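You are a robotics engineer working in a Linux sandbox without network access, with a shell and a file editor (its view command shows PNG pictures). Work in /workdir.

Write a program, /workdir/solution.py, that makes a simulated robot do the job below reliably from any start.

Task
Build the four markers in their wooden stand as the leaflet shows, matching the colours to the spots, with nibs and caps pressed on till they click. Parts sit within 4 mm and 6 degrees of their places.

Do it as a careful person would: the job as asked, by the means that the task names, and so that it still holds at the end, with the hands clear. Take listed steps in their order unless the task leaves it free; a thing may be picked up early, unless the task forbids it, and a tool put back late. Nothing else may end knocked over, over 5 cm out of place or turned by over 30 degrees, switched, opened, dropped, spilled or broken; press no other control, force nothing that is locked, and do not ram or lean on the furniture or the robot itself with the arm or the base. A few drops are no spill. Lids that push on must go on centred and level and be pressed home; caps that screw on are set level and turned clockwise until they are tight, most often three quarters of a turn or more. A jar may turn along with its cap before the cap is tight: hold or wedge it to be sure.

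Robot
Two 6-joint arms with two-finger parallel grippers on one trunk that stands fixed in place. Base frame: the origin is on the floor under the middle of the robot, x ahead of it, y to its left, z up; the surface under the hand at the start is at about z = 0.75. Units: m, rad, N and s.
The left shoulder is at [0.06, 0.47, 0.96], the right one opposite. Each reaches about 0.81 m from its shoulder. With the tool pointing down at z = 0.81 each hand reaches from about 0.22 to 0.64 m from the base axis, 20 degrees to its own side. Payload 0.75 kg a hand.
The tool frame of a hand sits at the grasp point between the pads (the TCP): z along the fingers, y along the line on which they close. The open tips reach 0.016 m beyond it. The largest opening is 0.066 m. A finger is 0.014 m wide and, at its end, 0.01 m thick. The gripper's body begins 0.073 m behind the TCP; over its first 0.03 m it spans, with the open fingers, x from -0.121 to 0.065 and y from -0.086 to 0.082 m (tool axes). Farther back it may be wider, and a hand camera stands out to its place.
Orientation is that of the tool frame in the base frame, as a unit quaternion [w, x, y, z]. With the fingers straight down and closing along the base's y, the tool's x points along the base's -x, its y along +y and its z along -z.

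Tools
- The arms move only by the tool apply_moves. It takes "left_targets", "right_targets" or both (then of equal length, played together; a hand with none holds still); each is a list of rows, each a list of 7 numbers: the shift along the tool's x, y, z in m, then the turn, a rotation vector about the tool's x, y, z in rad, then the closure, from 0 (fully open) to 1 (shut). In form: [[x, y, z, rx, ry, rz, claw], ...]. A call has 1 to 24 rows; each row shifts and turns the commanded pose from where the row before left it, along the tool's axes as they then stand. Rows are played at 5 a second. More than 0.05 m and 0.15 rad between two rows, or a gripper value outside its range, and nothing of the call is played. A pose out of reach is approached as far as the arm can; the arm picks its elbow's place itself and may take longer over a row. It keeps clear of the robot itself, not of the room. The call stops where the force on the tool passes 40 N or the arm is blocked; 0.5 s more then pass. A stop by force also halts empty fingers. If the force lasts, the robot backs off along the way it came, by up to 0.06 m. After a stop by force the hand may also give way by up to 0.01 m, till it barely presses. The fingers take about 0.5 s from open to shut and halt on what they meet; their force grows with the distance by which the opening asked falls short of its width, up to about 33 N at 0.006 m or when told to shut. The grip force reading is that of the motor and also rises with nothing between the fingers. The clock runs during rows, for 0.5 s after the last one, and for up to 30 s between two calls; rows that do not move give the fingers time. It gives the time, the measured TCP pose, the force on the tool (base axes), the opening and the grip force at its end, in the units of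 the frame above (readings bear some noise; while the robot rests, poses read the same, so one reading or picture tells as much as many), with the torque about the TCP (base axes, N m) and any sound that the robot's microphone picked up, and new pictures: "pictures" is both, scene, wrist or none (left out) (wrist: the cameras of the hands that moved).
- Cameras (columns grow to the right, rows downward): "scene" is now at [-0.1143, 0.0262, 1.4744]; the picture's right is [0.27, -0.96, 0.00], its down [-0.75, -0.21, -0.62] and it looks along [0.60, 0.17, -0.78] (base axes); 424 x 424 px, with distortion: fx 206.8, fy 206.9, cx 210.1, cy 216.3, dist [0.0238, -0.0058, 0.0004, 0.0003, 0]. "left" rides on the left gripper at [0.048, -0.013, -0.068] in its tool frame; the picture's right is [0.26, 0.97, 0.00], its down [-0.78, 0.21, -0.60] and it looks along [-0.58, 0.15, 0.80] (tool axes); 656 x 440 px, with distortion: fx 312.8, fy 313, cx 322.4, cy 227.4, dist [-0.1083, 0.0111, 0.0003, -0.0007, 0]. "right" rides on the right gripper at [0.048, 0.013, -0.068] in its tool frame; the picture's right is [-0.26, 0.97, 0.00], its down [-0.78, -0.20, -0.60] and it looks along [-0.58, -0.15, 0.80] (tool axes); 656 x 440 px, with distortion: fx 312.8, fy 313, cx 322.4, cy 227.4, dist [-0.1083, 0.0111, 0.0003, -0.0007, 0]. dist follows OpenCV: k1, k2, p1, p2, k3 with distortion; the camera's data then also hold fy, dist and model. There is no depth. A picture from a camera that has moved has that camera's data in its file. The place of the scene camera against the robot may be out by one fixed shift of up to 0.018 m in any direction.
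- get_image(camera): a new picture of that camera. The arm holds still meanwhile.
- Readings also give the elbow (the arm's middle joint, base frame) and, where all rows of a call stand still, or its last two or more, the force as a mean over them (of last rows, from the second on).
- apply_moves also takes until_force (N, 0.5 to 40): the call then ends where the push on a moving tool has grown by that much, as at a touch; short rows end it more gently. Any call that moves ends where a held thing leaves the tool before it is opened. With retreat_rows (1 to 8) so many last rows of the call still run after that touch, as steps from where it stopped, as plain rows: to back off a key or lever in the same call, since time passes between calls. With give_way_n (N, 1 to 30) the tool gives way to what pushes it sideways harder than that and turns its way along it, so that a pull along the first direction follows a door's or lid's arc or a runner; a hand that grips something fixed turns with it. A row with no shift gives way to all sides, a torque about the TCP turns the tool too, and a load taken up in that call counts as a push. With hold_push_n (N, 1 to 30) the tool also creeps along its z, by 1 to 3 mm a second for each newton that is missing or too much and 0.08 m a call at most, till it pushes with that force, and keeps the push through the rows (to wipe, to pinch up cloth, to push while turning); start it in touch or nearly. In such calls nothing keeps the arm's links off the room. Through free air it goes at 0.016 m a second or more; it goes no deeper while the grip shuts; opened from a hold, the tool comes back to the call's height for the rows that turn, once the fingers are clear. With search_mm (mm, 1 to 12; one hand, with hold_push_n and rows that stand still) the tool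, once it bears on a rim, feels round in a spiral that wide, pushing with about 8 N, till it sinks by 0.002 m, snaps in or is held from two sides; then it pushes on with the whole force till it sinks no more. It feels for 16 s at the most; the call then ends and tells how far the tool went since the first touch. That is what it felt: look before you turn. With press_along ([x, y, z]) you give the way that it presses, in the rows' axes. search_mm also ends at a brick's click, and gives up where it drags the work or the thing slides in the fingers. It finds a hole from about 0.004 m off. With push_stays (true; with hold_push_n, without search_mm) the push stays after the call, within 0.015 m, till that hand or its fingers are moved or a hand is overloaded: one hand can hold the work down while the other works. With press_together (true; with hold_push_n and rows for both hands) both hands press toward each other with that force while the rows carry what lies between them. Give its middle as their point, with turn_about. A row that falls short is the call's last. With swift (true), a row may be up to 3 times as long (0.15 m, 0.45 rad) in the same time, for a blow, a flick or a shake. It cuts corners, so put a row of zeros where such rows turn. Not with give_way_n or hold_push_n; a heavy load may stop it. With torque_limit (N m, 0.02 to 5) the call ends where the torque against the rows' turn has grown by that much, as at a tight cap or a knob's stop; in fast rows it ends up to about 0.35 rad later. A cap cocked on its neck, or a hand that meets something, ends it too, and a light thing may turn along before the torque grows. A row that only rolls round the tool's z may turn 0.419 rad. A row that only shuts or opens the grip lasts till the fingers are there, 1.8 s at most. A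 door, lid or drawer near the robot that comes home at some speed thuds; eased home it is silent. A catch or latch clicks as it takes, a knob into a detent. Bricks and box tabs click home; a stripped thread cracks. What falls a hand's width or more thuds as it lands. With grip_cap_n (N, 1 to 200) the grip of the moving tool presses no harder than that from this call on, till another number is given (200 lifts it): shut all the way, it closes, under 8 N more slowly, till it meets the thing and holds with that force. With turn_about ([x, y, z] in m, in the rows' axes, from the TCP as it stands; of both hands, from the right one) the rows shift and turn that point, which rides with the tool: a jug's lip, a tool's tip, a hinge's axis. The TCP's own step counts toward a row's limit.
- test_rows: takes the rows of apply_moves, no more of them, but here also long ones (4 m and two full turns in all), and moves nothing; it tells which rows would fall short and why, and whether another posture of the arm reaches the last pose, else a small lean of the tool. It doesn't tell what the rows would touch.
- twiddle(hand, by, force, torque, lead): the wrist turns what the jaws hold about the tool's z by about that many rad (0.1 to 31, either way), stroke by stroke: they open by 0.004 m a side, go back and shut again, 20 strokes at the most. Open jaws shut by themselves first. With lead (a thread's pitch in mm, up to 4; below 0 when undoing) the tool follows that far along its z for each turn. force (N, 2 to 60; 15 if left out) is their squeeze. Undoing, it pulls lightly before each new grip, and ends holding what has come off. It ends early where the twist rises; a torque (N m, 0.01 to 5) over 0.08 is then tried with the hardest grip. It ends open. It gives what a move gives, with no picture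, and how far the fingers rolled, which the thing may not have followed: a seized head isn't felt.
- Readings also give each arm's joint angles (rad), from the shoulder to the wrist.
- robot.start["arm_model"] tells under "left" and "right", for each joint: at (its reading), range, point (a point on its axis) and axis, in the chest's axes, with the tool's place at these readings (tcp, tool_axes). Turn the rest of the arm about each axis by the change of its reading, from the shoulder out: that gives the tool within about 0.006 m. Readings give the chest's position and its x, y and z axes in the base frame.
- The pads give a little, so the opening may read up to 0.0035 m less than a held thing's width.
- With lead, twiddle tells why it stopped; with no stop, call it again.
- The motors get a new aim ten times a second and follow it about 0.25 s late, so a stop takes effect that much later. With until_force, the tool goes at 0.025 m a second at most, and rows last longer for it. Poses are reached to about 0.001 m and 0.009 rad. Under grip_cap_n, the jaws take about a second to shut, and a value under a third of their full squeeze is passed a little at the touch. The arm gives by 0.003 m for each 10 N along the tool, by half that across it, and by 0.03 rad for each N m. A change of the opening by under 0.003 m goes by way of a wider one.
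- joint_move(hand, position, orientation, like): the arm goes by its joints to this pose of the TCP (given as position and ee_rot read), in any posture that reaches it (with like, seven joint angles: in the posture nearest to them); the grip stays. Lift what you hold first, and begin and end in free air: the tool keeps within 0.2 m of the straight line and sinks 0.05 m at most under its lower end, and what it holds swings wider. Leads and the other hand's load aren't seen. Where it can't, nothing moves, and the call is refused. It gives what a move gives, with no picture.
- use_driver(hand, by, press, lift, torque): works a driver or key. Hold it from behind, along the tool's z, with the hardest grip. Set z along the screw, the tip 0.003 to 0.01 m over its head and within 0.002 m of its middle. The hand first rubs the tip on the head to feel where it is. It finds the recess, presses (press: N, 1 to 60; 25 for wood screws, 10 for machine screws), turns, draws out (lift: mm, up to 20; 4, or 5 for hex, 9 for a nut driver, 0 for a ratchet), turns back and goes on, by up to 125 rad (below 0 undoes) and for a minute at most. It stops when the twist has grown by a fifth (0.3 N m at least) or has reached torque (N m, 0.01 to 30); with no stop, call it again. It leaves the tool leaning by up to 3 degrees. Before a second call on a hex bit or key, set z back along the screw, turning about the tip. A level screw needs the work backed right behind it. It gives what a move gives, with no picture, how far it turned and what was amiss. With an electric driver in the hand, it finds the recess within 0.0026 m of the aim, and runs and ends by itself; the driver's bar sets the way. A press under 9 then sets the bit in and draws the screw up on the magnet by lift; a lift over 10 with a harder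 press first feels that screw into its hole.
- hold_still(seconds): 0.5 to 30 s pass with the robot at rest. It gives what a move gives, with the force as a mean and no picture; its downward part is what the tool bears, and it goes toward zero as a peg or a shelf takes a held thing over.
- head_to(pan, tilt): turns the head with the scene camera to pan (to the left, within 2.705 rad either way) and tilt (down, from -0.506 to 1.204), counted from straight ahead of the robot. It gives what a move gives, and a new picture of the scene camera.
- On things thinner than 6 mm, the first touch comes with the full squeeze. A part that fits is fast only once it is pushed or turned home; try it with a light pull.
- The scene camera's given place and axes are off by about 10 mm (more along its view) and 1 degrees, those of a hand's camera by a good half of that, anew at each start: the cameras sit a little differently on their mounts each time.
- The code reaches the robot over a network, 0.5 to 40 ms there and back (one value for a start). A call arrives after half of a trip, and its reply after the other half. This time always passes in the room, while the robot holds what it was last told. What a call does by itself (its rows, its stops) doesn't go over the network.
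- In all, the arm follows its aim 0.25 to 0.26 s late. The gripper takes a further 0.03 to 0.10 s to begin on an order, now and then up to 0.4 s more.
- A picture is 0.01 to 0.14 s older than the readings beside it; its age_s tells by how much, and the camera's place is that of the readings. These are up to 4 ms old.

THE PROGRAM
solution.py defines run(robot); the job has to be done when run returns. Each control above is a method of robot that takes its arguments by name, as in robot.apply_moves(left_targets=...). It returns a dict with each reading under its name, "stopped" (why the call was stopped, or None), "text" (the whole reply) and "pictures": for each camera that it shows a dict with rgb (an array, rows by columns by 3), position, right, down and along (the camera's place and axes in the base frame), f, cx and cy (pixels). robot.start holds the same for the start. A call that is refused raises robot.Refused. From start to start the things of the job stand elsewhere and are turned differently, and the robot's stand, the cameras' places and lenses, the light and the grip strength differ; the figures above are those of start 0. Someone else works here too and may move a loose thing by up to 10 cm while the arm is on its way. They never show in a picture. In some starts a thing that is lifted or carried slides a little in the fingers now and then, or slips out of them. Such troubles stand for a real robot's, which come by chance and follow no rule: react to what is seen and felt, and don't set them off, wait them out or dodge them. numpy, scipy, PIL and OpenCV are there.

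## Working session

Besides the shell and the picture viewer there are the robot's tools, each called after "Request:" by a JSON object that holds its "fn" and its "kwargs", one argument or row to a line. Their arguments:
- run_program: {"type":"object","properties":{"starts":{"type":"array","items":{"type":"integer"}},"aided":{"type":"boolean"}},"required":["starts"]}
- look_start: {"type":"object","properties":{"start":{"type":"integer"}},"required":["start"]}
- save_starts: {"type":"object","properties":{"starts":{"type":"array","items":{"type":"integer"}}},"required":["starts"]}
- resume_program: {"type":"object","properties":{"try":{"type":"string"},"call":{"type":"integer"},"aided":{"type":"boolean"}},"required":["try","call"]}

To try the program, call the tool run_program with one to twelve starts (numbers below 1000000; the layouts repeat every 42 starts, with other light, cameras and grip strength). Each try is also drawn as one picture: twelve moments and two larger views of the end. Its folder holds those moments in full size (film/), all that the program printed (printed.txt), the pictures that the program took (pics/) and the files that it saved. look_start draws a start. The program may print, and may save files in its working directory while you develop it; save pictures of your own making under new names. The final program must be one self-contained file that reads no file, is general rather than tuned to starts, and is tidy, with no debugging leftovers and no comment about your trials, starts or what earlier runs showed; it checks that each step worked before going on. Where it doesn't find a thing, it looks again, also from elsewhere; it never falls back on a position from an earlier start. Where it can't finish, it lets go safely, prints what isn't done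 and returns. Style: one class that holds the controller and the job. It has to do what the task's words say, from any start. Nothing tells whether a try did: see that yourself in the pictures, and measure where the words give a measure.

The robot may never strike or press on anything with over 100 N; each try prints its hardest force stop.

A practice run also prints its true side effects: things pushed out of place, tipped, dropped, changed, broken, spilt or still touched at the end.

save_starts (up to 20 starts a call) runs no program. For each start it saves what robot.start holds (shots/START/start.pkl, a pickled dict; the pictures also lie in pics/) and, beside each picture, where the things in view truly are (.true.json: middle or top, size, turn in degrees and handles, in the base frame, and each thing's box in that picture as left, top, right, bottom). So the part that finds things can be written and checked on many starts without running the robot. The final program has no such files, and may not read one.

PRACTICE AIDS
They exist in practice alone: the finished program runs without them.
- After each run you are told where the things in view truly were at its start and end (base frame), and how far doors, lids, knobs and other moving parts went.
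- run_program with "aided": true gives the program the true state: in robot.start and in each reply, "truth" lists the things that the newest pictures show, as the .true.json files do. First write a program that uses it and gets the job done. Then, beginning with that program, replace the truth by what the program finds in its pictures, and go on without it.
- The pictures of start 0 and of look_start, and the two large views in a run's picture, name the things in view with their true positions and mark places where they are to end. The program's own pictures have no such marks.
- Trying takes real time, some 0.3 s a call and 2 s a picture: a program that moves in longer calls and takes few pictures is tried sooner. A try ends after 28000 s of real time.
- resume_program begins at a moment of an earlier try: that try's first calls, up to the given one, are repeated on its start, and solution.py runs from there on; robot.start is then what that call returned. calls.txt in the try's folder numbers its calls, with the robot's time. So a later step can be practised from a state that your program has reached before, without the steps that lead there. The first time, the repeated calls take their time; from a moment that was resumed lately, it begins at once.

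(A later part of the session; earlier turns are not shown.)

```bash
cd /workdir; cat src/a_head* src/b_filter*
```

```text
"""Builds the four markers of the kit in their wooden stand.

One Kalman filter holds the errors of both arms and their cameras and the pose of every thing of
the kit. It is fed by fitting the outlines of the things to the pictures of the hand cameras.
The arms are steered joint by joint, allowing for their sag and play.
"""
import math
from contextlib import suppress
from functools import cache
from itertools import islice, permutations, product
from types import SimpleNamespace

import cv2
import numpy as np
from numpy.linalg import inv, norm, solve
from scipy.spatial.distance import cdist
from scipy.spatial.transform import Rotation

MM, DEG = 1e-3, np.pi / 180
TABLE = 0.75
UP = np.array([0.0, 0.0, 1.0])


class Record(SimpleNamespace):
    """Named values; records are the same only if they are one and the same."""
    __eq__, __ne__, __hash__ = object.__eq__, object.__ne__, object.__hash__


# ---------------------------------------------------------------------------------- rigid motions


def turn(vector):
    """The rotation matrix of a rotation vector."""
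    angle = math.hypot(*vector)
    x, y, z = (float(part) / (angle or 1) for part in vector)
    s, c = math.sin(angle), math.cos(angle)
    k = 1 - c
    return np.array([[c + k * x * x, k * x * y - s * z, k * x * z + s * y],
                     [k * x * y + s * z, c + k * y * y, k * y * z - s * x],
                     [k * x * z - s * y, k * y * z + s * x, c + k * z * z]])


def pose(position=(0, 0, 0), axes=np.eye(3)):
    T = np.zeros((4, 4))
    T[:3, :3], T[:3, 3], T[3, 3] = axes, position, 1
    return T


def motion(step):
    """The pose made by a shift and a rotation vector."""
    return pose(step[:3], turn(step[3:]))


def step_between(A, B):
    """Shift and rotation vector from pose A to pose B, in the axes of A."""
    T = inv(A) @ B
    return np.r_[T[:3, 3], Rotation.from_matrix(T[:3, :3]).as_rotvec()]


def shifted(A, B):
    """Whether two poses differ by more than a plan allows for."""
    step = step_between(A, B)
    return norm(step[:3]) > 8 * MM or norm(step[3:]) > 7 * DEG


def upright(position=(0, 0, 0), yaw=0.0):
    return pose(position, turn(UP * yaw))


def raised(T, height):
    return pose(UP * height) @ T


def yaw_of(T):
    return np.arctan2(T[1, 0] - T[0, 1], T[0, 0] + T[1, 1])


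def apply(T, points):
    """Points in the base of one pose, or of each of a stack of poses."""
    moved = np.asarray(points) @ np.swapaxes(T[..., :3, :3], -1, -2)
    return moved + (T[:3, 3] if T.ndim == 2 else T[..., None, :3, 3])


def adjoint(T):
    R = T[:3, :3]
    return np.block([[R, np.cross(T[:3, 3], R.T).T], [np.zeros((3, 3)), R]])


def tool_axes(yaw, tilt):
    """Fingers down, swung forward by tilt with the camera below them, then turned by yaw."""
    return turn(UP * yaw) @ turn([0, np.pi - tilt, 0])


def ramp(x, zero, one):
    return np.clip((x - zero) / (one - zero), 0, 1)


# --------------------------------------------------------------------------------------- the arms

SHOULDER = {"left": np.array([0.06, 0.47, 0.96]), "right": np.array([0.06, -0.47, 0.96])}
PARKED = {side: pose([0.3, 0.56 * sign, 1.06], tool_axes(0.3 * sign, 0.2)) for side, sign in (("left", 1), ("right", -1))}
JOINT_SIGNS = {"left": np.array([-1, 1, 1, -1, 1, -1]), "right": np.ones(6)}
CAMERA_MOUNT = {"left": [0.0474, -0.0127, -0.0682, -0.5438, -0.4179, 1.2641],
                "right": [0.0474, 0.0127, -0.0682, -0.4481, -0.5825, 1.7593]}
JOINT_RANGE = np.array([[-3.05, -1.81, 0.035, -3.05, -1.83, -3.05],
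                        [3.05, 1.22, 3.1, 3.05, 2.19, 3.05]])
JOINT_AXES = np.eye(3)[[2, 1, 1, 2, 1, 2]]
JOINT_LEVERS = np.array([0.81, 0.81, 0.5, 0.2, 0.2, 0])
UPPER_ARM, FOREARM, HAND = np.array([0.06, 0, 0.3]), 0.3, 0.1997
FULL_OPENING, ARM_BERTH, LEAST_BEND, WRIST_BEND = 66 * MM, 25 * MM, 0.35, 0.25
DRIFT = np.array([1.2, 1.2, 1.5, 2, 2, 2]) * 1e-3


def chain(side, q):
    """The tool's pose, each joint's axis and a point on it, and the weight's lever about it."""
    R, place, axes, points = np.eye(3), SHOULDER[side], [], []
    for axis, angle, link in zip(JOINT_AXES, q, (0 * UP, UPPER_ARM, FOREARM * UP, 0 * UP, 0 * UP, HAND * UP)):
        R = R @ turn(axis * angle)
        axes.append(R @ axis)
        points.append(place)
        place = place + R @ link
    axes, points = np.array(axes), np.array(points)
    masses = ((1.2, points[2], 2), (1.0, points[3], 3), (0.9, place - 0.1 * R[:, 2] - 0.01 * R[:, 0], 6))
    levers = sum(kg * (at - points) * (np.arange(6) < joints)[:, None] for kg, at, joints in masses)
    load = levers[:, 0] * axes[:, 1] - levers[:, 1] * axes[:, 0]
    return Record(T=pose(place, R), axes=axes, points=points, load=load)


def joints_for(side, T, near=np.zeros(6)):
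    """The joint angles for tool poses, in the wrist posture closest to near; NaN out of reach."""
    x, y, z = np.moveaxis(T[..., :3, 3] - HAND * T[..., :3, 2] - SHOULDER[side], -1, 0)
    upper, kink = norm(UPPER_ARM), np.arctan2(UPPER_ARM[0], UPPER_ARM[2])
    cosine = (x * x + y * y + z * z - upper ** 2 - FOREARM ** 2) / (2 * upper * FOREARM)
    elbow, waist = np.arccos(np.where(abs(cosine) < 1, cosine, np.nan)), np.arctan2(y, x)
    lean = np.arctan2(np.hypot(x, y), z) - np.arctan2(FOREARM * np.sin(elbow), upper + FOREARM * cosine)
    sin, cos, sin0, cos0 = np.sin(lean + elbow), np.cos(lean + elbow), np.sin(waist), np.cos(waist)
    forearm = np.stack([cos * cos0, cos * sin0, -sin, -sin0, cos0, 0 * sin, sin * cos0, sin * sin0, cos], -1)
    M = np.moveaxis(forearm.reshape(*T.shape[:-2], 3, 3) @ T[..., :3, :3], (-2, -1), (0, 1))
    one, other = (np.stack([waist, lean - kink, elbow + kink, np.arctan2(s * M[1, 2], s * M[0, 2]),
                            s * np.arccos(np.clip(M[2, 2], -1, 1)), np.arctan2(s * M[2, 1], -s * M[2, 0])], -1)
                  for s in (1, -1))
    return np.where((norm(one - near, axis=-1) <= norm(other - near, axis=-1))[..., None], one, other)


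def joints_along(side, start, end, near=np.zeros(6)):
    """The joint angles at end, after a straight shift from start that keeps the tool's axes."""
    for T in np.linspace(start, end, 6):
        near = joints_for(side, T, near)
    return near


def route(start, end):
    """Joint waypoints, none far from the last. The forearm rolls only while the wrist is bent."""
    def bent(q, sign):
        return np.r_[q[:4], sign * max(sign * q[4], WRIST_BEND), q[5]]

    last = np.copysign(1, end[4])
    first = last if abs(start[4]) < WRIST_BEND else np.sign(start[4])
    stops = [start, bent(start, first), bent(end, last), end]
    if first != last:
        middle = start + (end - start) * start[4] / (start[4] - end[4])
        stops[2:2] = [bent(middle, first), bent(middle, last)]
    return [q for a, b in zip(stops, stops[1:]) if abs(b - a).max() > 1e-6
            for q in np.linspace(a, b, 2 + int(abs(b - a).max() / 1.1))[1:]] or [end]


def gap_to_body(points):
    """Distances to the robot's deck and to the feet of its shoulders."""
    x, y, z = np.moveaxis(points, -1, 0)
    shoulder = np.hypot(x - SHOULDER["left"][0], abs(y) - SHOULDER["left"][1])
    return np.minimum(*(np.hypot(beside.clip(0), above.clip(0))
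                        for beside, above in ((x - 0.19, z - 0.84), (shoulder - 0.125, z - 0.9))))


def joint_lag(load, heading):
    """How far each joint comes to rest beyond its command: sag by weight, less friction."""
    sag = np.array([0, 1.5, 0, 0, -1, 0]) + np.array([0, 22, 8, 100, 75, 0]) * load
    friction = np.array([2.7, 7.5, 5.5, 4, 4, 5.5]) + np.array([0, 12, 3.5, 25, 25, 0]) * abs(load)
    return (sag - heading * friction) * 1e-3


# ----------------------------------------------------------------------------------------- shapes

ORANGE, PURPLE, GREEN, BLUE, VIVID, WOOD, DARK, WHITE, OWN, SHADE = range(10)
COLOUR_NAMES = ("orange", "purple", "green", "blue")
AROUND = np.array([[np.cos(a), np.sin(a)] for a in (np.arange(32) + 0.5) * np.pi / 16])


def ring(z, half_x, half_y=None, corner=None):
    """A rounded rectangle at height z, or a circle."""
    half_y, corner = half_y or half_x, corner or half_x
    outline = np.sign(AROUND) * [half_x - corner, half_y - corner] + 1.002 * corner * AROUND
    return np.c_[outline, np.full(len(AROUND), z)]


def edge_samples(start, end, normals, colours):
    """Rows of point, direction, the normals and colours of the faces on both sides, and length."""
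    length = norm(end - start)
    count = int(np.ceil(length / (3 * MM)))
    return [[*(start + (k + 0.5) / count * (end - start)), *(end - start) / length,
             *normals[0], *normals[1], *colours, length / count] for k in range(count)]


def loft(*levels):
    """A shape through outlines in mm, each given with the colour of the faces above it."""
    V = np.array([outline for outline, _ in levels], float) * MM
    colours = [levels[0][1]] + [colour for _, colour in levels]
    before = np.roll(V, 1, axis=1)
    sides = np.cross((V - before)[1:] + (V - before)[:-1], np.diff(V + before, axis=0))
    sides /= norm(sides, axis=2, keepdims=True)
    flat = np.tile(UP, (1, V.shape[1], 1))
    N = np.concatenate([-flat, sides, flat])
    edges, solids = [], []
    for k, outline in enumerate(V):
        height = V[k + 1, 0, 2] - outline[0, 2] if k + 1 < len(V) else 0
        for j, corner in enumerate(outline):
            edges += edge_samples(before[k, j], corner, N[k:k + 2, j], colours[k:k + 2])
            if height > 1.5 * MM:
                edges += edge_samples(V[k + 1, j], corner, N[k + 1, [j, (j + 1) % len(outline)]],
                                      2 * [colours[k + 1]])
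        if height > 2.5 * MM:
            walls = np.c_[sides[k], np.sum(sides[k] * outline, 1)][::1 if len(outline) < 8 else 2]
            solids.append(np.vstack([walls, [*UP, V[k + 1, 0, 2]], [*-UP, -outline[0, 2]]]))
    low, high = V.min((0, 1)), V.max((0, 1))
    return Record(edges=np.array(edges), solids=solids, middle=(low + high) / 2, radius=norm(high - low) / 2)


def wooden_block(half_x, half_y, height):
    """Its sides merge with their shadow, so only the outline of its top is fitted."""
    return loft((ring(0, half_x, half_y, 3.3), SHADE), (ring(height - 0.4, half_x, half_y, 3.3), WOOD),
                (ring(height, half_x - 0.4, half_y - 0.4, 2.9), WOOD))


def stand_shape():
    shape = wooden_block(110, 37.5, 36)
    square = np.array([[1, 1, 0], [1, -1, 0], [-1, -1, 0], [-1, 1, 0]]) * 10.5 * MM
    for places, rim, colours in ((SPOTS, ring(0.1, 8.95) * MM, (WOOD, VIVID)), (HOLES, square, (SHADE, WOOD))):
        for place, (start, end) in product(places, zip(np.roll(rim, 1, axis=0), rim)):
            shape.edges = np.vstack([shape.edges, edge_samples(place + start, place + end, (UP, UP), colours)])
    return shape


def finger_shape(sign):
    """A finger with its tip on y = 0; only the flanks near the tip are exact enough to be fitted."""
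    levels = []
    for z, back, front, inner, outer in FINGER_SECTIONS:
        corners = np.array([[front, inner, z], [front, outer, z], [back, outer, z], [back, inner, z]])
        levels.append(((corners * [1, sign, 1])[::sign], DARK))
    shape = loft(*levels)
    shape.edges = shape.edges[shape.edges[:, 2] > -18 * MM]
    return shape


def palm_shape():
    return loft((ring(-260, 38, 38, 10), DARK), (ring(-140, 38, 38, 10), DARK),
                (ring(-140, 95, 87, 60) - [27, 0, 0], DARK), (ring(-73, 95, 87, 60) - [27, 0, 0], DARK))


FINGER_SECTIONS = ((-68, -28, 30, 4, 26), (-48, -26, 32, 4.5, 26), (-34, -20, 17.5, 4.7, 23),
                   (-19, -14.0, 14.0, 3.25, 16.3), (15, -2.0, 7.9, 0, 1.5))
SPOTS = np.array([[x, -21.5, 36] for x in (-81, -27, 27, 81)]) * MM
HOLES = np.array([[x, 8, 36] for x in (-81, -27, 27, 81)]) * MM
RACK_TOP, TRAY_FLOOR = 24.7 * MM, 15 * MM
RACK_COLUMNS = np.array([-75, -25, 25, 75]) * MM
RACK_ROWS = {"cap": (-60 * MM, 20 * MM), "nib": (0, 20 * MM), "cartridge": (60 * MM, 5 * MM)}
SHAPES = {
    "stand": stand_shape(),
    "rack": wooden_block(79.8, 94.8, RACK_TOP / MM),
    "leaflet": loft((ring(0, 2, 213, 1), WHITE), (ring(312, 2, 213, 1), WHITE)),
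    "barrel": loft((ring(0, 9.4, 9.4, 3.1), OWN), (ring(0.5, 9.9, 9.9, 3.6), OWN),
                   (ring(51.8, 9.9, 9.9, 3.6), WHITE), (ring(66, 9.9, 9.9, 3.6), OWN),
                   (ring(79.8, 9.9, 9.9, 3.6), OWN), (ring(79.8, 7.35), OWN), (ring(87, 7.35), OWN),
                   (ring(88, 6.35), OWN)),
    "cartridge": loft((ring(0, 3), OWN), (ring(1.9, 4.9), OWN), (ring(92.1, 4.9), OWN), (ring(94, 3), OWN)),
    "nib": loft((ring(0, 10.05), DARK), (ring(25.7, 10.05), DARK), (ring(25.7, 6.3), DARK), (ring(36, 6.3), DARK),
                (ring(44.2, 2.9), WHITE), (ring(49, 2.5), WHITE), (ring(54, 0.6), WHITE)),
    "cap": loft((ring(0, 9.9), OWN), (ring(36, 9.9), OWN), (ring(38, 7.9), OWN)),
}

LENGTH = {"barrel": 88 * MM, "cartridge": 94 * MM, "nib": 54 * MM, "cap": 38 * MM}
RADIUS = {"barrel": 10 * MM, "cartridge": 5 * MM, "nib": 10 * MM, "cap": 10 * MM}
COLOUR_BAND = {"barrel": 52 * MM, "cartridge": 94 * MM, "nib": 36 * MM, "cap": 38 * MM}


def probes(kind):
    """Points of a thing with the colour that they should show (weight > 0) or should not."""
    if kind == "stand":
        rows = [(*spot, VIVID, 4) for spot in SPOTS]
        rows += [(x * MM, y * MM, 36 * MM, WOOD, 1) for x in (-102, -54, 0, 54, 102) for y in (-25, 0, 25)]
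        rows += [(x * MM, y * MM, 0, WOOD, -1) for x, y in product((-130, 0, 130), (-60, 0, 60)) if x or y]
    elif kind == "leaflet":
        rows = [(0, y * MM, z * MM, WHITE, 1) for y in range(-200, 201, 40) for z in (14, 24)]
        rows += [(0, y * MM, z * MM, WHITE, -1) for y in range(-200, 201, 40) for z in (-4, -14)]
        rows += [(0, sign * y * MM, z * MM, WHITE, weight) for sign in (-1, 1) for z in (20, 60)
                 for y, weight in ((180, 1), (205, 1), (222, -1), (245, -1))]
    elif kind == "rack":
        rows = [(RACK_ROWS[part][0], y, z * MM, colour, 3) for y in RACK_COLUMNS for part, z, colour in
                (("cap", 48, VIVID), ("nib", 42, DARK), ("cartridge", 65, VIVID))]
        rows += [(x * MM, y * MM, 25 * MM, WOOD, 1) for x in (-70, -30, 30) for y in (-50, 0, 50)]
    else:
        band, wide = COLOUR_BAND[kind], RADIUS[kind] + 7 * MM
        rows = [(0, 0, z, OWN, 2) for z in np.linspace(0.12, 0.88, 5) * band]
        rows += [(x, 0, z, OWN, -1) for x in (-wide, wide) for z in (0.2 * band, 0.8 * band)]
        rows += {"barrel": [(0, 0, 59 * MM, WHITE, 2), (0, 0, 75 * MM, OWN, 2)],
                 "nib": [(0, 0, 48 * MM, WHITE, 2)]}.get(kind, [])
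    return np.array(rows)


def laid(kind, middle, yaw):
    """The pose of a part that lies with its middle at a point."""
    return upright(middle, yaw) @ motion([0, 0, 0, np.pi / 2, 0, 0]) @ pose(-LENGTH[kind] / 2 * UP)


def top_of(part):
    return max(apply(part.T, [0 * UP, LENGTH[part.kind] * UP])[:, 2]) + RADIUS[part.kind] * (abs(part.T[2, 2]) < 0.5)


def name_of(thing):
    return f"{COLOUR_NAMES[thing.colour]} {thing.kind}" if thing.colour < VIVID else thing.kind
< truncated lines 320-434 >
...l=1)
    return covered


def visible_edges(view, eye, thing, things):
    """The outline of a thing as the camera at pose eye should see it."""
    E, seen = thing.shape.edges, inv(eye) @ thing.T
    sight = inv(seen)[:3, 3] - E[:, :3]
    sight /= norm(sight, axis=1, keepdims=True)
    first, second = np.sum(sight * E[:, 6:9], 1), np.sum(sight * E[:, 9:12], 1)
    rim = (first > 0) != (second > 0)
    border = (first > 0.1) & (second > 0.1) & (E[:, 12] != E[:, 13])
    flipped = np.where(rim, second > 0, np.isin(E[:, 13], (OWN, VIVID)) | np.isin(E[:, 12], (WHITE, SHADE)))
    colours = np.where(flipped, E[:, 13], E[:, 12]).astype(int)
    keep = np.flatnonzero((rim | border) & (colours != SHADE))
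    points = apply(seen, E[keep, :3])
    keep = keep[(points[:, 2] > 0.5 * norm(points[:, :2], axis=1)) & in_picture(view, project(view, points))]
    keep = keep[~hidden(eye[:3, 3], apply(thing.T, E[keep, :3]), things)]
    E, flipped, colours = E[keep], flipped[keep], colours[keep]
    pixels = project(view, apply(seen, E[:, :3]))
    tangents = (project(view, apply(seen, E[:, :3] + 1e-4 * E[:, 3:6])) - pixels) * 1e4
    scale = norm(tangents, axis=1) + 1e-9
    return Record(points=E[:, :3], pixels=pixels, length=scale * E[:, 14],
                  normals=tangents[:, ::-1] * [1, -1] * (np.where(flipped, -1, 1) / scale)[:, None],
                  colours=np.where(colours == OWN, thing.colour, colours))


def group_edges(view, eye, group, things):
    """The outlines of several things as one, in the axes of the first."""
    members = [visible_edges(view, eye, thing, things) for thing in group]
    for edges, thing in zip(members, group):
        edges.points = apply(inv(group[0].T) @ thing.T, edges.points)
    return Record(**{key: np.concatenate([vars(edges)[key] for edges in members]) for key in vars(members[0])})


def find_edges(view, edges, reach):
    """Adds, for each outline point, the four best steps of colour across it within reach pixels."""
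    offsets = np.arange(-reach - 3, reach + 3.1, 0.5)
    across = edges.pixels[:, None] + offsets[:, None] * edges.normals[:, None]
    along = (edges.normals[:, ::-1] * [1, -1])[:, None]
    profile = sum(sample(view.image, across + k * along) for k in (-1, 0, 1)) / 3
    slope = norm(profile[:, 2:] - profile[:, :-2], axis=2)
    fit = np.zeros(across.shape[:2])
    for colour in set(edges.colours):
        fit[edges.colours == colour] = sample(view.maps[colour], across[edges.colours == colour])
    before, peak, after = slope[:, 4:-6], slope[:, 5:-5], slope[:, 6:-4]
    bright = profile.max(2) + 0.01
    alike = np.where(edges.colours[:, None] == WOOD, ramp(bright[:, 10:-2] / bright[:, 2:-10], 0.75, 0.92), 1)
    score = (((peak >= before) & (peak > after)) * peak ** 2 / (peak ** 2 + 0.04 ** 2)
             * (0.03 + 0.97 * fit[:, 2:-10]) * (1 - 0.85 * fit[:, 10:-2] * alike))
    where = offsets[6:-6] + np.clip(0.25 * (before - after) / np.minimum(before - 2 * peak + after, -1e-9), -1, 1)
    best = np.argsort(-score, axis=1)[:, :4]
    edges.found, edges.score = np.take_along_axis(where, best, 1), np.take_along_axis(score, best, 1)


def edge_errors(view, seen, edges, blur):
    """Distance to the found edges, its weight, and its change with a step of the thing."""
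    points = apply(seen, edges.points)
    pixels = project(view, points)
    gain = np.stack([np.sum((project(view, points + 1e-5 * axis) - pixels) * edges.normals, 1) * 1e5
                     for axis in seen[:3, :3].T], 1)
    errors = edges.found - np.sum((pixels - edges.pixels) * edges.normals, 1)[:, None]
    weights = edges.score * np.exp(-0.5 * (errors / blur) ** 2)
    total = weights.sum(1)
    return (np.sum(weights * errors, 1) / (total + 1e-9), total / (total + 0.1),
            np.c_[gain, np.cross(edges.points, gain)])


GOOD_FIT, SURE_FIT = 0.5, 0.62


def spread(shift, tilt, lift=None, spin=None):
    """Standard deviations of a pose, from mm and degrees."""
    return np.r_[np.array([shift, shift, shift if lift is None else lift]) * MM,
                 np.array([tilt, tilt, tilt if spin is None else spin]) * DEG]


# How exactly parts sit in their seats.
IN_RACK, IN_STAND, ON_BARREL = spread(0.4, 0.6, 0.1, 0), spread(0.4, 0.15, 0.3, 1), spread(0.2, 0.1, 0.4, 0)

# Ways to hold a part: tilt of the fingers against its axis in degrees, then height on the part and
# distance beyond the TCP in mm.
GRIPS = {
    "barrel": [*product((60, 70, 80, 90), (46, 58, 69), [8]), *product((20, 35, 50), [69], [2]), (115, 46, 8)],
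    "cartridge": [*product((15, 25, 35, 45, 55), (70, 84), [2]), *product((60, 75, 90, 115), [66], [13])],
    "nib": [*product((15, 25, 35, 45, 55), [23], [2]), *product((60, 75, 90, 115), [17], [8])],
    "cap": [*product((15, 25, 35, 45, 55), [25], [2]), *product((60, 75, 90, 115), [22], [8])],
}
# How much wider than a part the fingers may open, and what that costs a plan.
FINGER_ROOM = ((16 * MM, 0), (10 * MM, 0.15), (7 * MM, 0.33), (4 * MM, 3))
DROPS = {"barrel": (0, 8, 16), "cartridge": (18, 28, 42), "nib": (0,), "cap": (0,)}
PRESSED = ("nib", "cap")
LIFT = {"barrel": 45 * MM, "cartridge": 30 * MM, "nib": 25 * MM, "cap": 25 * MM}
# Heights in mm of each part's lower end: in a finished marker, where it meets a tight fit on its way
# there, and where it first meets anything.
SEATS = {"barrel": (8, 36, 36), "cartridge": (8, 88, 88), "nib": (80, 88, 102), "cap": (105.7, 134, 134)}
NO_PLAN = Record(merit=-np.inf)


def best_of(plans):
    return max([NO_PLAN, *plans], key=lambda plan: plan.merit)


class Setback(Exception):
    """A step that did not work out."""


class MarkerBuilder:
    def __init__(self, robot):
        self.robot, self.reply, self.clicks = robot, robot.start, 0
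        self.setbacks = Setback, robot.Refused
        self.forget()

    def forget(self):
        """Starts with no knowledge but the last readings."""
        self.state, self.covariance = np.zeros(0), np.zeros((0, 0))
        self.frames, self.parts, self.calibrated, self.caution = [], [], False, 1
        self.mat = self.stand = self.rack = self.tray = self.leaflet = self.hole_colours = None
        self.arms = [self.add_arm(side) for side in SHOULDER]
        self.read(self.reply)
        for arm in self.arms:
            arm.command = self.command_for(arm, arm.q)

    # ---------------------------------------------------------------------------------- the filter

    def add_slots(self, deviations):
        slots = len(self.state) + np.arange(len(deviations))
        self.state = np.pad(self.state, (0, len(slots)))
        self.covariance = np.pad(self.covariance, (0, len(slots)))
        self.covariance[slots, slots] = np.square(deviations)
        return slots

    def add_frame(self, kind, parent, base, deviations, shape=None, colour=VIVID):
        frame = Record(kind=kind, parent=parent, base=base, slots=self.add_slots(deviations), T=None,
                       shape=shape, colour=colour, lost=False, seen=None)
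        self.frames.append(frame)
        return frame

    def add_arm(self, side):
        arm = Record(kind="arm", side=side, parent=None, shape=None, held=None, T=None, q=np.zeros(6),
                     command=None, heading=np.zeros(6), trim=np.zeros((2, 6)), opening=FULL_OPENING,
                     offsets=self.add_slots([0.02, 0.015, 0.015, 0.04, 0.04, 0.06]),
                     flex=self.add_slots([0, 0.006, 0.012, 0.05, 0.05, 0]), drift=self.add_slots(DRIFT))
        self.frames.append(arm)
        arm.camera = self.add_frame("camera", arm, motion(CAMERA_MOUNT[side]), spread(3.6, 0.3, 6, 0.4))
        arm.fingers = [self.add_frame("finger", arm, pose(), spread(0.15, 0.1), finger_shape(sign), DARK)
                       for sign in (1, -1)]
        arm.palm = self.add_frame("palm", arm, pose(), np.zeros(6), palm_shape())
        return arm

    def joint_error(self, arm, load):
        """True joint angles less their readings."""
        return self.state[arm.offsets] + self.state[arm.flex] * load + self.state[arm.drift]

    def refresh(self):
        """Works out every frame's pose T in the base frame."""
        def locate(frame):
            if frame.T is None:
                step = self.state[frame.slots]
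                frame.T = frame.base @ motion(step) if step.any() else frame.base.copy()
                if frame.parent:
                    frame.T = locate(frame.parent) @ frame.T
            return frame.T

        for frame in self.frames:
            frame.T = None
        for arm in self.arms:
            arm.chain = chain(arm.side, arm.q + self.joint_error(arm, arm.load))
            arm.T = arm.chain.T
        for frame in self.frames:
            locate(frame)

    def sensitivity(self, frame):
        """The twist of a frame, about the base's origin, for each entry of the state."""
        if frame is None:
            return np.zeros((6, len(self.state)))
        J = self.sensitivity(frame.parent)
        if frame.kind == "arm":
            screws = np.c_[np.cross(frame.chain.points, frame.chain.axes), frame.chain.axes].T
            J[:, frame.offsets], J[:, frame.drift], J[:, frame.flex] = screws, screws, screws * frame.load
        else:
            J[:, frame.slots] = adjoint(frame.T)
        return J

    def relative_sensitivity(self, frame, other):
        return adjoint(inv(frame.T)) @ (self.sensitivity(frame) - self.sensitivity(other))

    def absorb(self, H, information):
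        """Shrinks the covariance by a measurement that the state has already followed."""
        PH = self.covariance @ H.T
        self.covariance -= PH @ solve(np.eye(len(H)) + information @ H @ PH, information) @ PH.T
        self.covariance = (self.covariance + self.covariance.T) / 2
        for frame in self.frames:
            if frame.kind != "arm":
                frame.base = frame.base @ motion(self.state[frame.slots])
                self.state[frame.slots] = 0

    def loosen(self, thing, deviations, about=None):
        """Allows for a thing having moved, along and about its own axes or those of a given pose."""
        M = deviations * (np.eye(6) if about is None else adjoint(inv(thing.T) @ about))
        self.covariance[np.ix_(thing.slots, thing.slots)] += M @ M.T

    def put(self, thing, parent, base, deviations):
        """Forgets where a thing was and sets it anew on a parent frame; deviations in the base's axes."""
        thing.parent, thing.base, thing.lost = parent, base, False
        self.covariance[thing.slots, :] = self.covariance[:, thing.slots] = 0
        self.refresh()
        self.loosen(thing, deviations, pose(thing.T[:3, 3]))

    def read(self, reply):
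        """Takes in the readings; the errors that no model explains fade as a joint travels."""
        self.reply = reply
        self.clicks += any(word in str(reply.get("heard")) for word in ("snap", "click"))
        for arm in self.arms:
            q = np.delete(reply[arm.side + "_joint angles"], 2) * JOINT_SIGNS[arm.side]
            kept = np.exp(-abs(q - arm.q) / 0.3 - 0.1 * (abs(q - arm.q) > 1e-3))
            self.state[arm.drift] *= kept
            self.covariance[arm.drift, :] *= kept[:, None]
            self.covariance[:, arm.drift] *= kept
            self.covariance[arm.drift, arm.drift] += (1 - kept ** 2) * DRIFT ** 2
            arm.q, arm.load, arm.width = q, chain(arm.side, q).load, reply[arm.side + "_width"]
            for finger, sign in zip(arm.fingers, (1, -1)):
                finger.base[1, 3] += sign * (arm.width - getattr(finger, "width", 0)) / 2
                finger.width = arm.width
        self.refresh()

    # -------------------------------------------------------------------------------------- seeing

    def solids(self):
        return [frame for frame in self.frames if frame.shape and not frame.lost]

    def doubt(self, thing, camera):
        """The standard deviation, across the line of sight, of where a camera expects a thing."""
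        H, sight = self.relative_sensitivity(thing, camera)[:3], (inv(thing.T) @ camera.T)[:3, 3]
        H = np.cross(sight / norm(sight), H.T).T
        return np.sqrt(np.linalg.eigvalsh(H @ self.covariance @ H.T)[-1])

    def match(self, view, thing, least=GOOD_FIT, guess=None):
        """Fits a thing's outline to a picture, from a guessed pose if given, and keeps a good fit.

        Returns the share of the outline that was found, or None if too little of it is in view.
        """
        camera, before = view.camera, self.state.copy()
        screens = [solid for solid in self.solids() if solid is not camera.parent.palm]
        blur, share = None, None
        if guess is not None:
            H = self.relative_sensitivity(thing, camera)
            PH = self.covariance @ H.T
            self.state = before + PH @ solve(H @ PH + np.diag(spread(1, 1) ** 2), step_between(thing.T, guess))
            self.refresh()
            blur = 20
        while blur is None or blur > 0.8:
            # Up to the last round, the parts that a thing bears help to hold it on course.
            borne = [part for part in self.parts if part.parent is thing and (blur or 0) > 1.6]
            edges = group_edges(view, camera.T, [thing, *borne], screens)
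            if edges.length.sum() < 40:
                share = None
                break
            H = self.relative_sensitivity(thing, camera)
            PH = self.covariance @ H.T
            S = H @ PH
            if blur is None:
                edges.found = edges.score = np.zeros((len(edges.points), 1))
                J = edge_errors(view, inv(camera.T) @ thing.T, edges, 1)[2]
                blur = np.clip(3 * np.sqrt(np.percentile(np.sum(J @ S * J, 1), 98)), 3, 26)
                continue
            blur = max(blur / 2, 0.8)
            find_edges(view, edges, int(2.5 * blur) + 2)
            for _ in range(3):
                error, weight, J = edge_errors(view, inv(camera.T) @ thing.T, edges, blur)
                share = np.average(weight, weights=edges.length)
                weight = weight * np.minimum(edges.length / 6, 1) / blur ** 2
                # The outline may look wider or narrower as a whole, and no model is exact.
                common = J.T @ weight / (weight.sum() + 1 / 0.25 ** 2)
                A = J.T @ (J * weight[:, None]) - np.outer(common, J.T @ weight)
                b = J.T @ (weight * error) - common * (weight @ error)
                damping = inv(np.eye(6) + A * spread(0.1, 0.05) ** 2)
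                A, b = damping @ A, damping @ b
                dual = solve(np.eye(6) + A @ S, b + A @ H @ (self.state - before))
                self.state = before + PH @ dual
                self.refresh()
        if share is not None and dual @ S @ dual > 30:
            share = 0.0
        if share is not None and share >= least:
            self.absorb(H, A)
        else:
            self.state = before
            self.refresh()
        return share
```

```bash
cd /workdir; sed -n 315,440p src/a_head.py
```

```text
    return max(apply(part.T, [0 * UP, LENGTH[part.kind] * UP])[:, 2]) + RADIUS[part.kind] * (abs(part.T[2, 2]) < 0.5)


def name_of(thing):
    return f"{COLOUR_NAMES[thing.colour]} {thing.kind}" if thing.colour < VIVID else thing.kind


def make_seat(parent, base, hole=None, gate=0, entry=0, drops=(0,)):
    """A place for a part. Over it lie: a tight fit at gate, a first touch at entry, heights to let go."""
    return Record(parent=parent, base=base, hole=hole, gate=gate, entry=entry, drops=drops)


def seat_pose(seat):
    return seat.parent.T @ seat.base if seat.parent else seat.base


def part_balls(kind):
    radius = RADIUS[kind]
    return np.array([(0, 0, z, radius) for z in np.linspace(radius, LENGTH[kind] - radius, 7)])


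@cache
def gripper_balls(side, opening):
    """Balls (x, y, z, radius) in the tool's frame that cover the hand."""
    sections, balls = np.array(FINGER_SECTIONS, float), []
    for z in (13, 8, 3, -3, -10, -19, -30, -42, -55):
        back, front, inner, outer = (np.interp(z, sections[:, 0], sections[:, k]) for k in range(1, 5))
        radius = max(3, (outer - inner) / 2)
        balls += [(x, sign * (opening / MM / 2 + inner + radius), z, radius)
                  for x in (back + radius, (back + front) / 2, front - radius) for sign in (1, -1)]
    camera_y = -14 if side == "left" else 14
    balls += [(52, camera_y, -76, 16), (32, camera_y, -84, 10)]
    balls += [(x, y, -93, 20) for x in (-8, 8) for y in range(-66, 67, 22)]
    balls += [(x, y, -116, 19) for x in (-104, -86) for y in (-8, 8)] + [(-55, 0, -118, 18)]
    balls += [(0, 0, z, 36) for z in (-130, -165, -200)]
    return np.array(balls) * MM


# --------------------------------------------------------------------------------------- pictures


def make_view(picture):
    """A picture with its lens and, for each pixel, how well it fits each colour."""
    image = cv2.GaussianBlur(picture["rgb"].astype(np.float32) / 255, (0, 0), 0.6)
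    hue, sat, val = cv2.split(cv2.cvtColor(image, cv2.COLOR_RGB2HSV))

    def near(centre, width):
        return ramp(abs((hue - centre + 180) % 360 - 180), width + 8, width) * ramp(val, 0.08, 0.16)

    # The mat is a paler blue than the blue parts. Bright light washes all colours out, and glossy
    # sides take on the mat's hue.
    bluish = (near(208, 16) > 0.5) & (sat > 0.08) & (val > 0.45)
    mat = np.median(sat[bluish]) if bluish.sum() > 8000 else 0.25
    rich = sat + 0.08 * ramp(val, 0.9, 1)
    shaded = 0.4 * near(270, 65) * ramp(val, 0.5, 0.4)
    sheen = 0.7 * near(140, 35) * ramp(sat, 0.14, 0.22) * ramp(val, 0.72, 0.64)
    redder = np.clip(27 + 5 * ramp(val, 0.98, 1) - hue, -9, 6) / 60
    maps = [near(20, 13) * ramp(rich + redder, 0.45, 0.55),
            np.maximum(near(297, 36) * ramp(rich, 0.2, 0.3), shaded),
            np.maximum(near(96, 24) * ramp(rich, 0.3, 0.42), sheen),
            np.maximum(near(219, 14) * ramp(sat, mat + 0.08, mat + 0.18), shaded)]
    maps += [np.max(maps, 0), near(40, 20) * ramp(rich, 0.08, 0.16) * ramp(sat, 0.65, 0.55),
             ramp(val, 0.62, 0.45) * ramp(sat * val, 0.18, 0.11), ramp(sat, 0.35, 0.18) * ramp(val, 0.35, 0.5)]
    lens = np.array([[picture["f"], 0, picture["cx"]], [0, picture["fy"], picture["cy"]], [0, 0, 1]])
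    return Record(image=image, maps=np.array(maps, np.float32), lens=lens, dist=np.array(picture["dist"], float))


def project(view, points):
    """Pixels of points given in the camera's axes."""
    x, y = np.moveaxis(points[..., :2] / np.maximum(points[..., 2:], MM), -1, 0)
    r2 = np.minimum(x * x + y * y, 3.5)
    k1, k2, p1, p2, k3 = view.dist
    gain = 1 + r2 * (k1 + r2 * (k2 + r2 * k3))
    bent = np.stack([x * gain + 2 * p1 * x * y + p2 * (r2 + 2 * x * x),
                     y * gain + 2 * p2 * x * y + p1 * (r2 + 2 * y * y)], -1)
    return bent * np.diag(view.lens)[:2] + view.lens[:2, 2]


def in_picture(view, pixels):
    return np.all((pixels > 4) & (pixels < np.array(view.image.shape[1::-1]) - 5), axis=-1)


def on_level(view, eye, pixels, z):
    """Where the rays of the pixels from the camera pose eye meet the height z."""
    flat = cv2.undistortPoints(np.array(pixels, float).reshape(-1, 1, 2), view.lens, view.dist)[:, 0]
    rays = np.c_[flat, np.ones(len(flat))] @ eye[:3, :3].T
    return eye[:3, 3] + rays * ((z - eye[2, 3]) / np.minimum(rays[:, 2:], -0.01))


def sample(image, pixels):
    return cv2.remap(image, pixels.astype(np.float32), None, cv2.INTER_LINEAR, borderMode=cv2.BORDER_REPLICATE)


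def blobs(view, colour):
    """The pixels of each patch of a colour. Dark ones are worn down, to part them from shadows."""
    mask = cv2.erode((view.maps[colour] > 0.5).astype(np.uint8), None, iterations=5 * (colour == DARK))
    _, labels, stats, _ = cv2.connectedComponentsWithStats(mask)
    patches = []
    for label, (x, y, width, height, area) in enumerate(stats):
        if label and area >= 15:
            patches.append(np.argwhere(labels[y:y + height, x:x + width] == label)[:, ::-1] + [x, y])
    return patches


def hidden(eye, points, things):
    """Which points the things hide from the place eye."""
    covered = np.zeros(len(points), bool)
    rays = points - eye
    for thing in things:
        middle = apply(thing.T, thing.shape.middle) - eye
        along = np.clip(rays @ middle / np.sum(rays * rays, 1), 0, 1)
        close = np.flatnonzero(~covered & (norm(along[:, None] * rays - middle, axis=1) < thing.shape.radius))
        if not len(close):
            continue
        start, ways = (eye - thing.T[:3, 3]) @ thing.T[:3, :3], rays[close] @ thing.T[:3, :3]
        for walls in thing.shape.solids:
            rate = ways @ walls[:, :3].T + 1e-12
            reach = (walls[:, 3] - 0.4 * MM - walls[:, :3] @ start) / rate
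            enter = np.where(rate < 0, reach, 0).max(1, initial=0)
            covered[close] |= enter < np.where(rate > 0, reach, 1).min(1, initial=1)
    return covered


def visible_edges(view, eye, thing, things):
    """The outline of a thing as the camera at pose eye should see it."""
    E, seen = thing.shape.edges, inv(eye) @ thing.T
```

```bash
cd /workdir; cat src/c_see.py
```

```text
    def picture(self, arm):
        view = make_view(self.robot.get_image(camera=arm.side)["pictures"][arm.side])
        view.camera = arm.camera
        return view

    def unsettle(self, thing, shift, angle):
        """Allows for a slide and a turn on the table, or between the pads, by mm and degrees."""
        if thing.parent in self.arms:
            self.loosen(thing, np.array([shift * MM, 0, shift * MM, 0, angle * DEG, 0]), thing.parent.T)
        else:
            self.loosen(thing, spread(shift, 0, 0, angle), pose(thing.T[:3, 3]))

    def rematch(self, view, thing, least):
        """Like match, for a thing that may have slid a little or swung round between the pads."""
        covariance, guess = self.covariance.copy(), None
        if thing.parent in self.arms:
            self.unsettle(thing, 6, 25)
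            guess = max((thing.parent.T @ motion([0, 0, 0, 0, angle * DEG, 0]) @ thing.base
                         for angle in range(-45, 46, 15)), key=lambda T: self.match(view, thing, np.inf, T) or 0)
        else:
            self.unsettle(thing, 8, 8)
        if (self.match(view, thing, least, guess) or 0) >= least:
            return True
        self.covariance = covariance
        return False

    def follow(self, view, thing):
        """Corrects a thing by a picture. True if it is seen, False if it is not there, else None."""
        if norm(thing.T[:3, 3] - view.camera.T[:3, 3]) > 0.48 or self.doubt(thing, view.camera) > 7 * MM:
            return None
        enough = SURE_FIT if thing.parent in self.arms else GOOD_FIT
        share = self.match(view, thing, enough)
        if share is None or share >= enough:
            return share and True
        loose = thing is not self.rack and thing.parent in (None, *self.arms)
        if loose and self.rematch(view, thing, max(GOOD_FIT + 0.05, share + 0.15)):
            return True
        if share >= GOOD_FIT:
            return bool(self.match(view, thing))
        return False if share < 0.3 else None

    def look(self, arm):
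        """Takes a picture and corrects all that it shows. Each thing's seen tells the outcome."""
        view = self.picture(arm)
        for block in (self.rack, self.stand):
            block.seen = None if block.lost else self.follow(view, block)
            if block.lost or block.seen is False or self.doubt(block, arm.camera) > 7 * MM:
                block.seen = self.find(view, block) or block.seen
        for part in self.parts:
            part.seen = None if part.lost else self.follow(view, part)
            if part.seen is False and part.parent is None and self.calibrated:
                part.seen = self.find(view, part)
        view.eye = arm.camera.T
        return view

    def colour_at(self, view, points, colours, screens=()):
        """How well the places show the colours; not a number where fingers or screens hide them."""
        local = apply(inv(view.camera.T), points)
        pixels = project(view, local)
        shown = in_picture(view, pixels) & (local[..., 2] > 0)
        shown[shown] = ~hidden(view.camera.T[:3, 3], points[shown], [*view.camera.parent.fingers, *screens])
        columns, rows = np.moveaxis(np.where(shown[..., None], pixels + 0.5, 0).astype(int), -1, 0)
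        return np.where(shown, view.maps[colours, rows, columns], np.nan)

    def block_guesses(self, view, marks):
        """Poses of a block that put two of its marks on two coloured patches."""
        patches = [on_level(view, view.camera.T, patch, TABLE + marks[0, 2])
                   for colour in range(4) for patch in blobs(view, colour)]
        centres = [patch.mean(0) for patch in patches if np.ptp(patch, axis=0).max() < 0.06]
        for (a, b), (m, n) in product(permutations(centres, 2), zip(marks, marks[1:])):
            if abs(norm(b - a) / norm(n - m) - 1) < 0.13:
                T = upright(yaw=np.arctan2(*(b - a)[1::-1]) - np.arctan2(*(n - m)[1::-1]))
                yield pose((a + b) / 2 - apply(T, (m + n) / 2), T[:3, :3])

    def resting_point(self, view, patch, height):
        """The middle of a patch, if it lies at a height over the table or over a block on it."""
        for block in (self.stand, self.rack, self.tray):
            if block and not block.lost:
                point = on_level(view, view.camera.T, patch, TABLE + 2 * block.shape.middle[2] + height).mean(0)
                if hidden(point + UP, point[None] - UP, [block])[0]:
                    return point
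        return on_level(view, view.camera.T, patch, TABLE + height + (0 if self.tray else TRAY_FLOOR)).mean(0)

    def part_guesses(self, view, part):
        """Poses of a part, lying or standing, on each patch of its colour."""
        for patch in blobs(view, part.colour):
            centre = self.resting_point(view, patch, RADIUS[part.kind])
            for yaw, share in product(np.arange(36) * 10 * DEG, (0.5, 0.2, 0.8)):
                yield laid(part.kind, centre, yaw) @ pose((LENGTH[part.kind] / 2 - share * COLOUR_BAND[part.kind]) * UP)
            facing = np.arctan2(*(centre - view.camera.T[:3, 3])[1::-1]) + 90 * DEG
            for height in np.linspace(0.3, 1, 8) * LENGTH[part.kind] if self.calibrated else ():
                foot = self.resting_point(view, patch, height) - height * UP
                yield from (upright(foot, facing + yaw * DEG) for yaw in (-30, 0, 30))

    def find(self, view, thing):
        """Searches a whole picture for a thing. It stays as it was if it is not found."""
        if thing.kind == "stand":
            guesses = self.block_guesses(view, SPOTS)
        elif thing.kind == "rack":
            guesses = self.block_guesses(view, np.array([[RACK_ROWS["cap"][0], y, 45 * MM] for y in RACK_COLUMNS]))
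        else:
            guesses = self.part_guesses(view, thing)
        guesses = np.array([T for T in guesses if self.within_kit(T[:3, 3])]).reshape(-1, 4, 4)
        sights = view.camera.T[:3, 3] - guesses[:, :3, 3]
        guesses = guesses[sights[:, 2] > 0.9 * norm(sights[:, :2], axis=1)]
        marks = probes(thing.kind)
        colours = np.where(marks[:, 3] == OWN, thing.colour, marks[:, 3]).astype(int)
        if thing is self.stand and self.hole_colours:
            colours[:4] = self.hole_colours
        points = apply(guesses, marks[:, :3])
        screens = [part for part in self.parts if thing not in (part, part.parent) and not part.lost]
        fits = self.colour_at(view, points, colours, screens)
        scores = np.nansum((2 * fits - 1) * marks[:, 4], 1) / abs(marks[:, 4]).sum()
        shown = np.isfinite(fits[:, marks[:, 4] > 0]).mean(1) > 0.9
        likely = []
        for k in np.argsort(-scores):
            if scores[k] > 0.5 and shown[k] and len(likely) < 8:
                likely += [k] * all(norm(points[k] - points[j], axis=1).max() > 12 * MM for j in likely)
        kept = thing.parent, thing.base, thing.lost, self.covariance.copy()

        def attempt(k, anew, keep):
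            if anew:
                lying = spread(80, 12, 15, 20) if self.calibrated else spread(80, 1, 0.7, 20)
                deviations = lying if guesses[k][2, 2] < 0.5 else spread(80, 0.05, 0.2, 20)
                self.put(thing, None, guesses[k], deviations)
            least = 0.83 - 0.3 * scores[k]
            return (self.match(view, thing, least if keep else np.inf, guesses[k]) or 0) - least

        ways = [] if thing.lost or thing in self.parts else [False]
        for anew in ways + [True] * (not ways or thing is self.stand):
            if likely and attempt(max(likely, key=lambda k: attempt(k, anew, False)), anew, True) >= 0:
                return True
        thing.parent, thing.base, thing.lost, self.covariance = kept
        self.refresh()
        return False

    def find_mat(self, picture):
        """The corners of the kit's pale blue mat, roughly, from the head's picture."""
        view = make_view(picture)
        bright = view.image.max(2) > 0.5
        red, green, blue = cv2.split(view.image / np.median(view.image[bright], 0))
        bluish = cv2.morphologyEx((bright & (red < 0.88 * blue) & (green < blue) & (red < green)).astype(np.uint8),
                                  cv2.MORPH_OPEN, np.ones((3, 3)))
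        eye = pose(picture["position"], np.c_[picture["right"], picture["down"], picture["along"]])
        points = on_level(view, eye, np.argwhere(bluish)[:, ::-1], TABLE)[:, :2] if bluish.any() else np.zeros((0, 2))
        points = points[(points[:, 0] > 0.1) & (norm(points, axis=1) < 1)]
        return np.percentile(points, [2, 98], axis=0) if len(points) > 500 else None

    def within_kit(self, point):
        """Other kits lie to both sides, and the leaflet shows pictures of this one."""
        near_mat = np.all((point[:2] > self.mat[0] - 0.12) & (point[:2] < self.mat[1] + 0.06))
        return near_mat and (self.leaflet is None or apply(inv(self.leaflet.T), point)[0] < 0)

    def find_leaflet(self, views):
        """The leaflet leans behind the kit: a white board whose foot borders on mat or wood."""
        marks, best = probes("leaflet"), np.array([self.rack.T[0, 3] + 0.15, self.stand.T[1, 3], 0])
        for view in views:
            hsv = cv2.cvtColor(view.image, cv2.COLOR_RGB2HSV)
            view.paper = (1 - 2 * ramp(hsv[..., 1], 0.08, 0.16)) * (hsv[..., 2] > 0.35)
        for step, counts in (([12 * MM, 30 * MM, 3 * DEG], (9, 7, 4)), ([3 * MM, 8 * MM, 0.8 * DEG], (4, 4, 4))):
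            places = best + np.array(list(product(*(range(-n, n + 1) for n in counts)))) * step
            poses = np.array([upright([x, y, TABLE], yaw) for x, y, yaw in places]) @ motion([0, 0, 0, 0, 0.53, 0])
            points, score = apply(poses, marks[:, :3]), 0
            for view in views:
                pixels = project(view, apply(inv(view.eye), points))
                score += (sample(view.paper, pixels) * in_picture(view, pixels)) @ marks[:, 4]
            best = places[np.argmax(score)]
        self.leaflet = self.add_frame("leaflet", None, poses[np.argmax(score)], np.zeros(6), SHAPES["leaflet"])
        self.refresh()

    def read_colours(self, view, places):
        """Which of the four colours each of four places shows, or None if that is not clear."""
        fits = np.array([self.colour_at(view, places, colour) for colour in range(4)])
        order = max(permutations(range(4)), key=lambda order: np.nansum(fits[order, range(4)]))
        return order if np.sum(fits[order, range(4)] > 0.4) >= 3 else None
```

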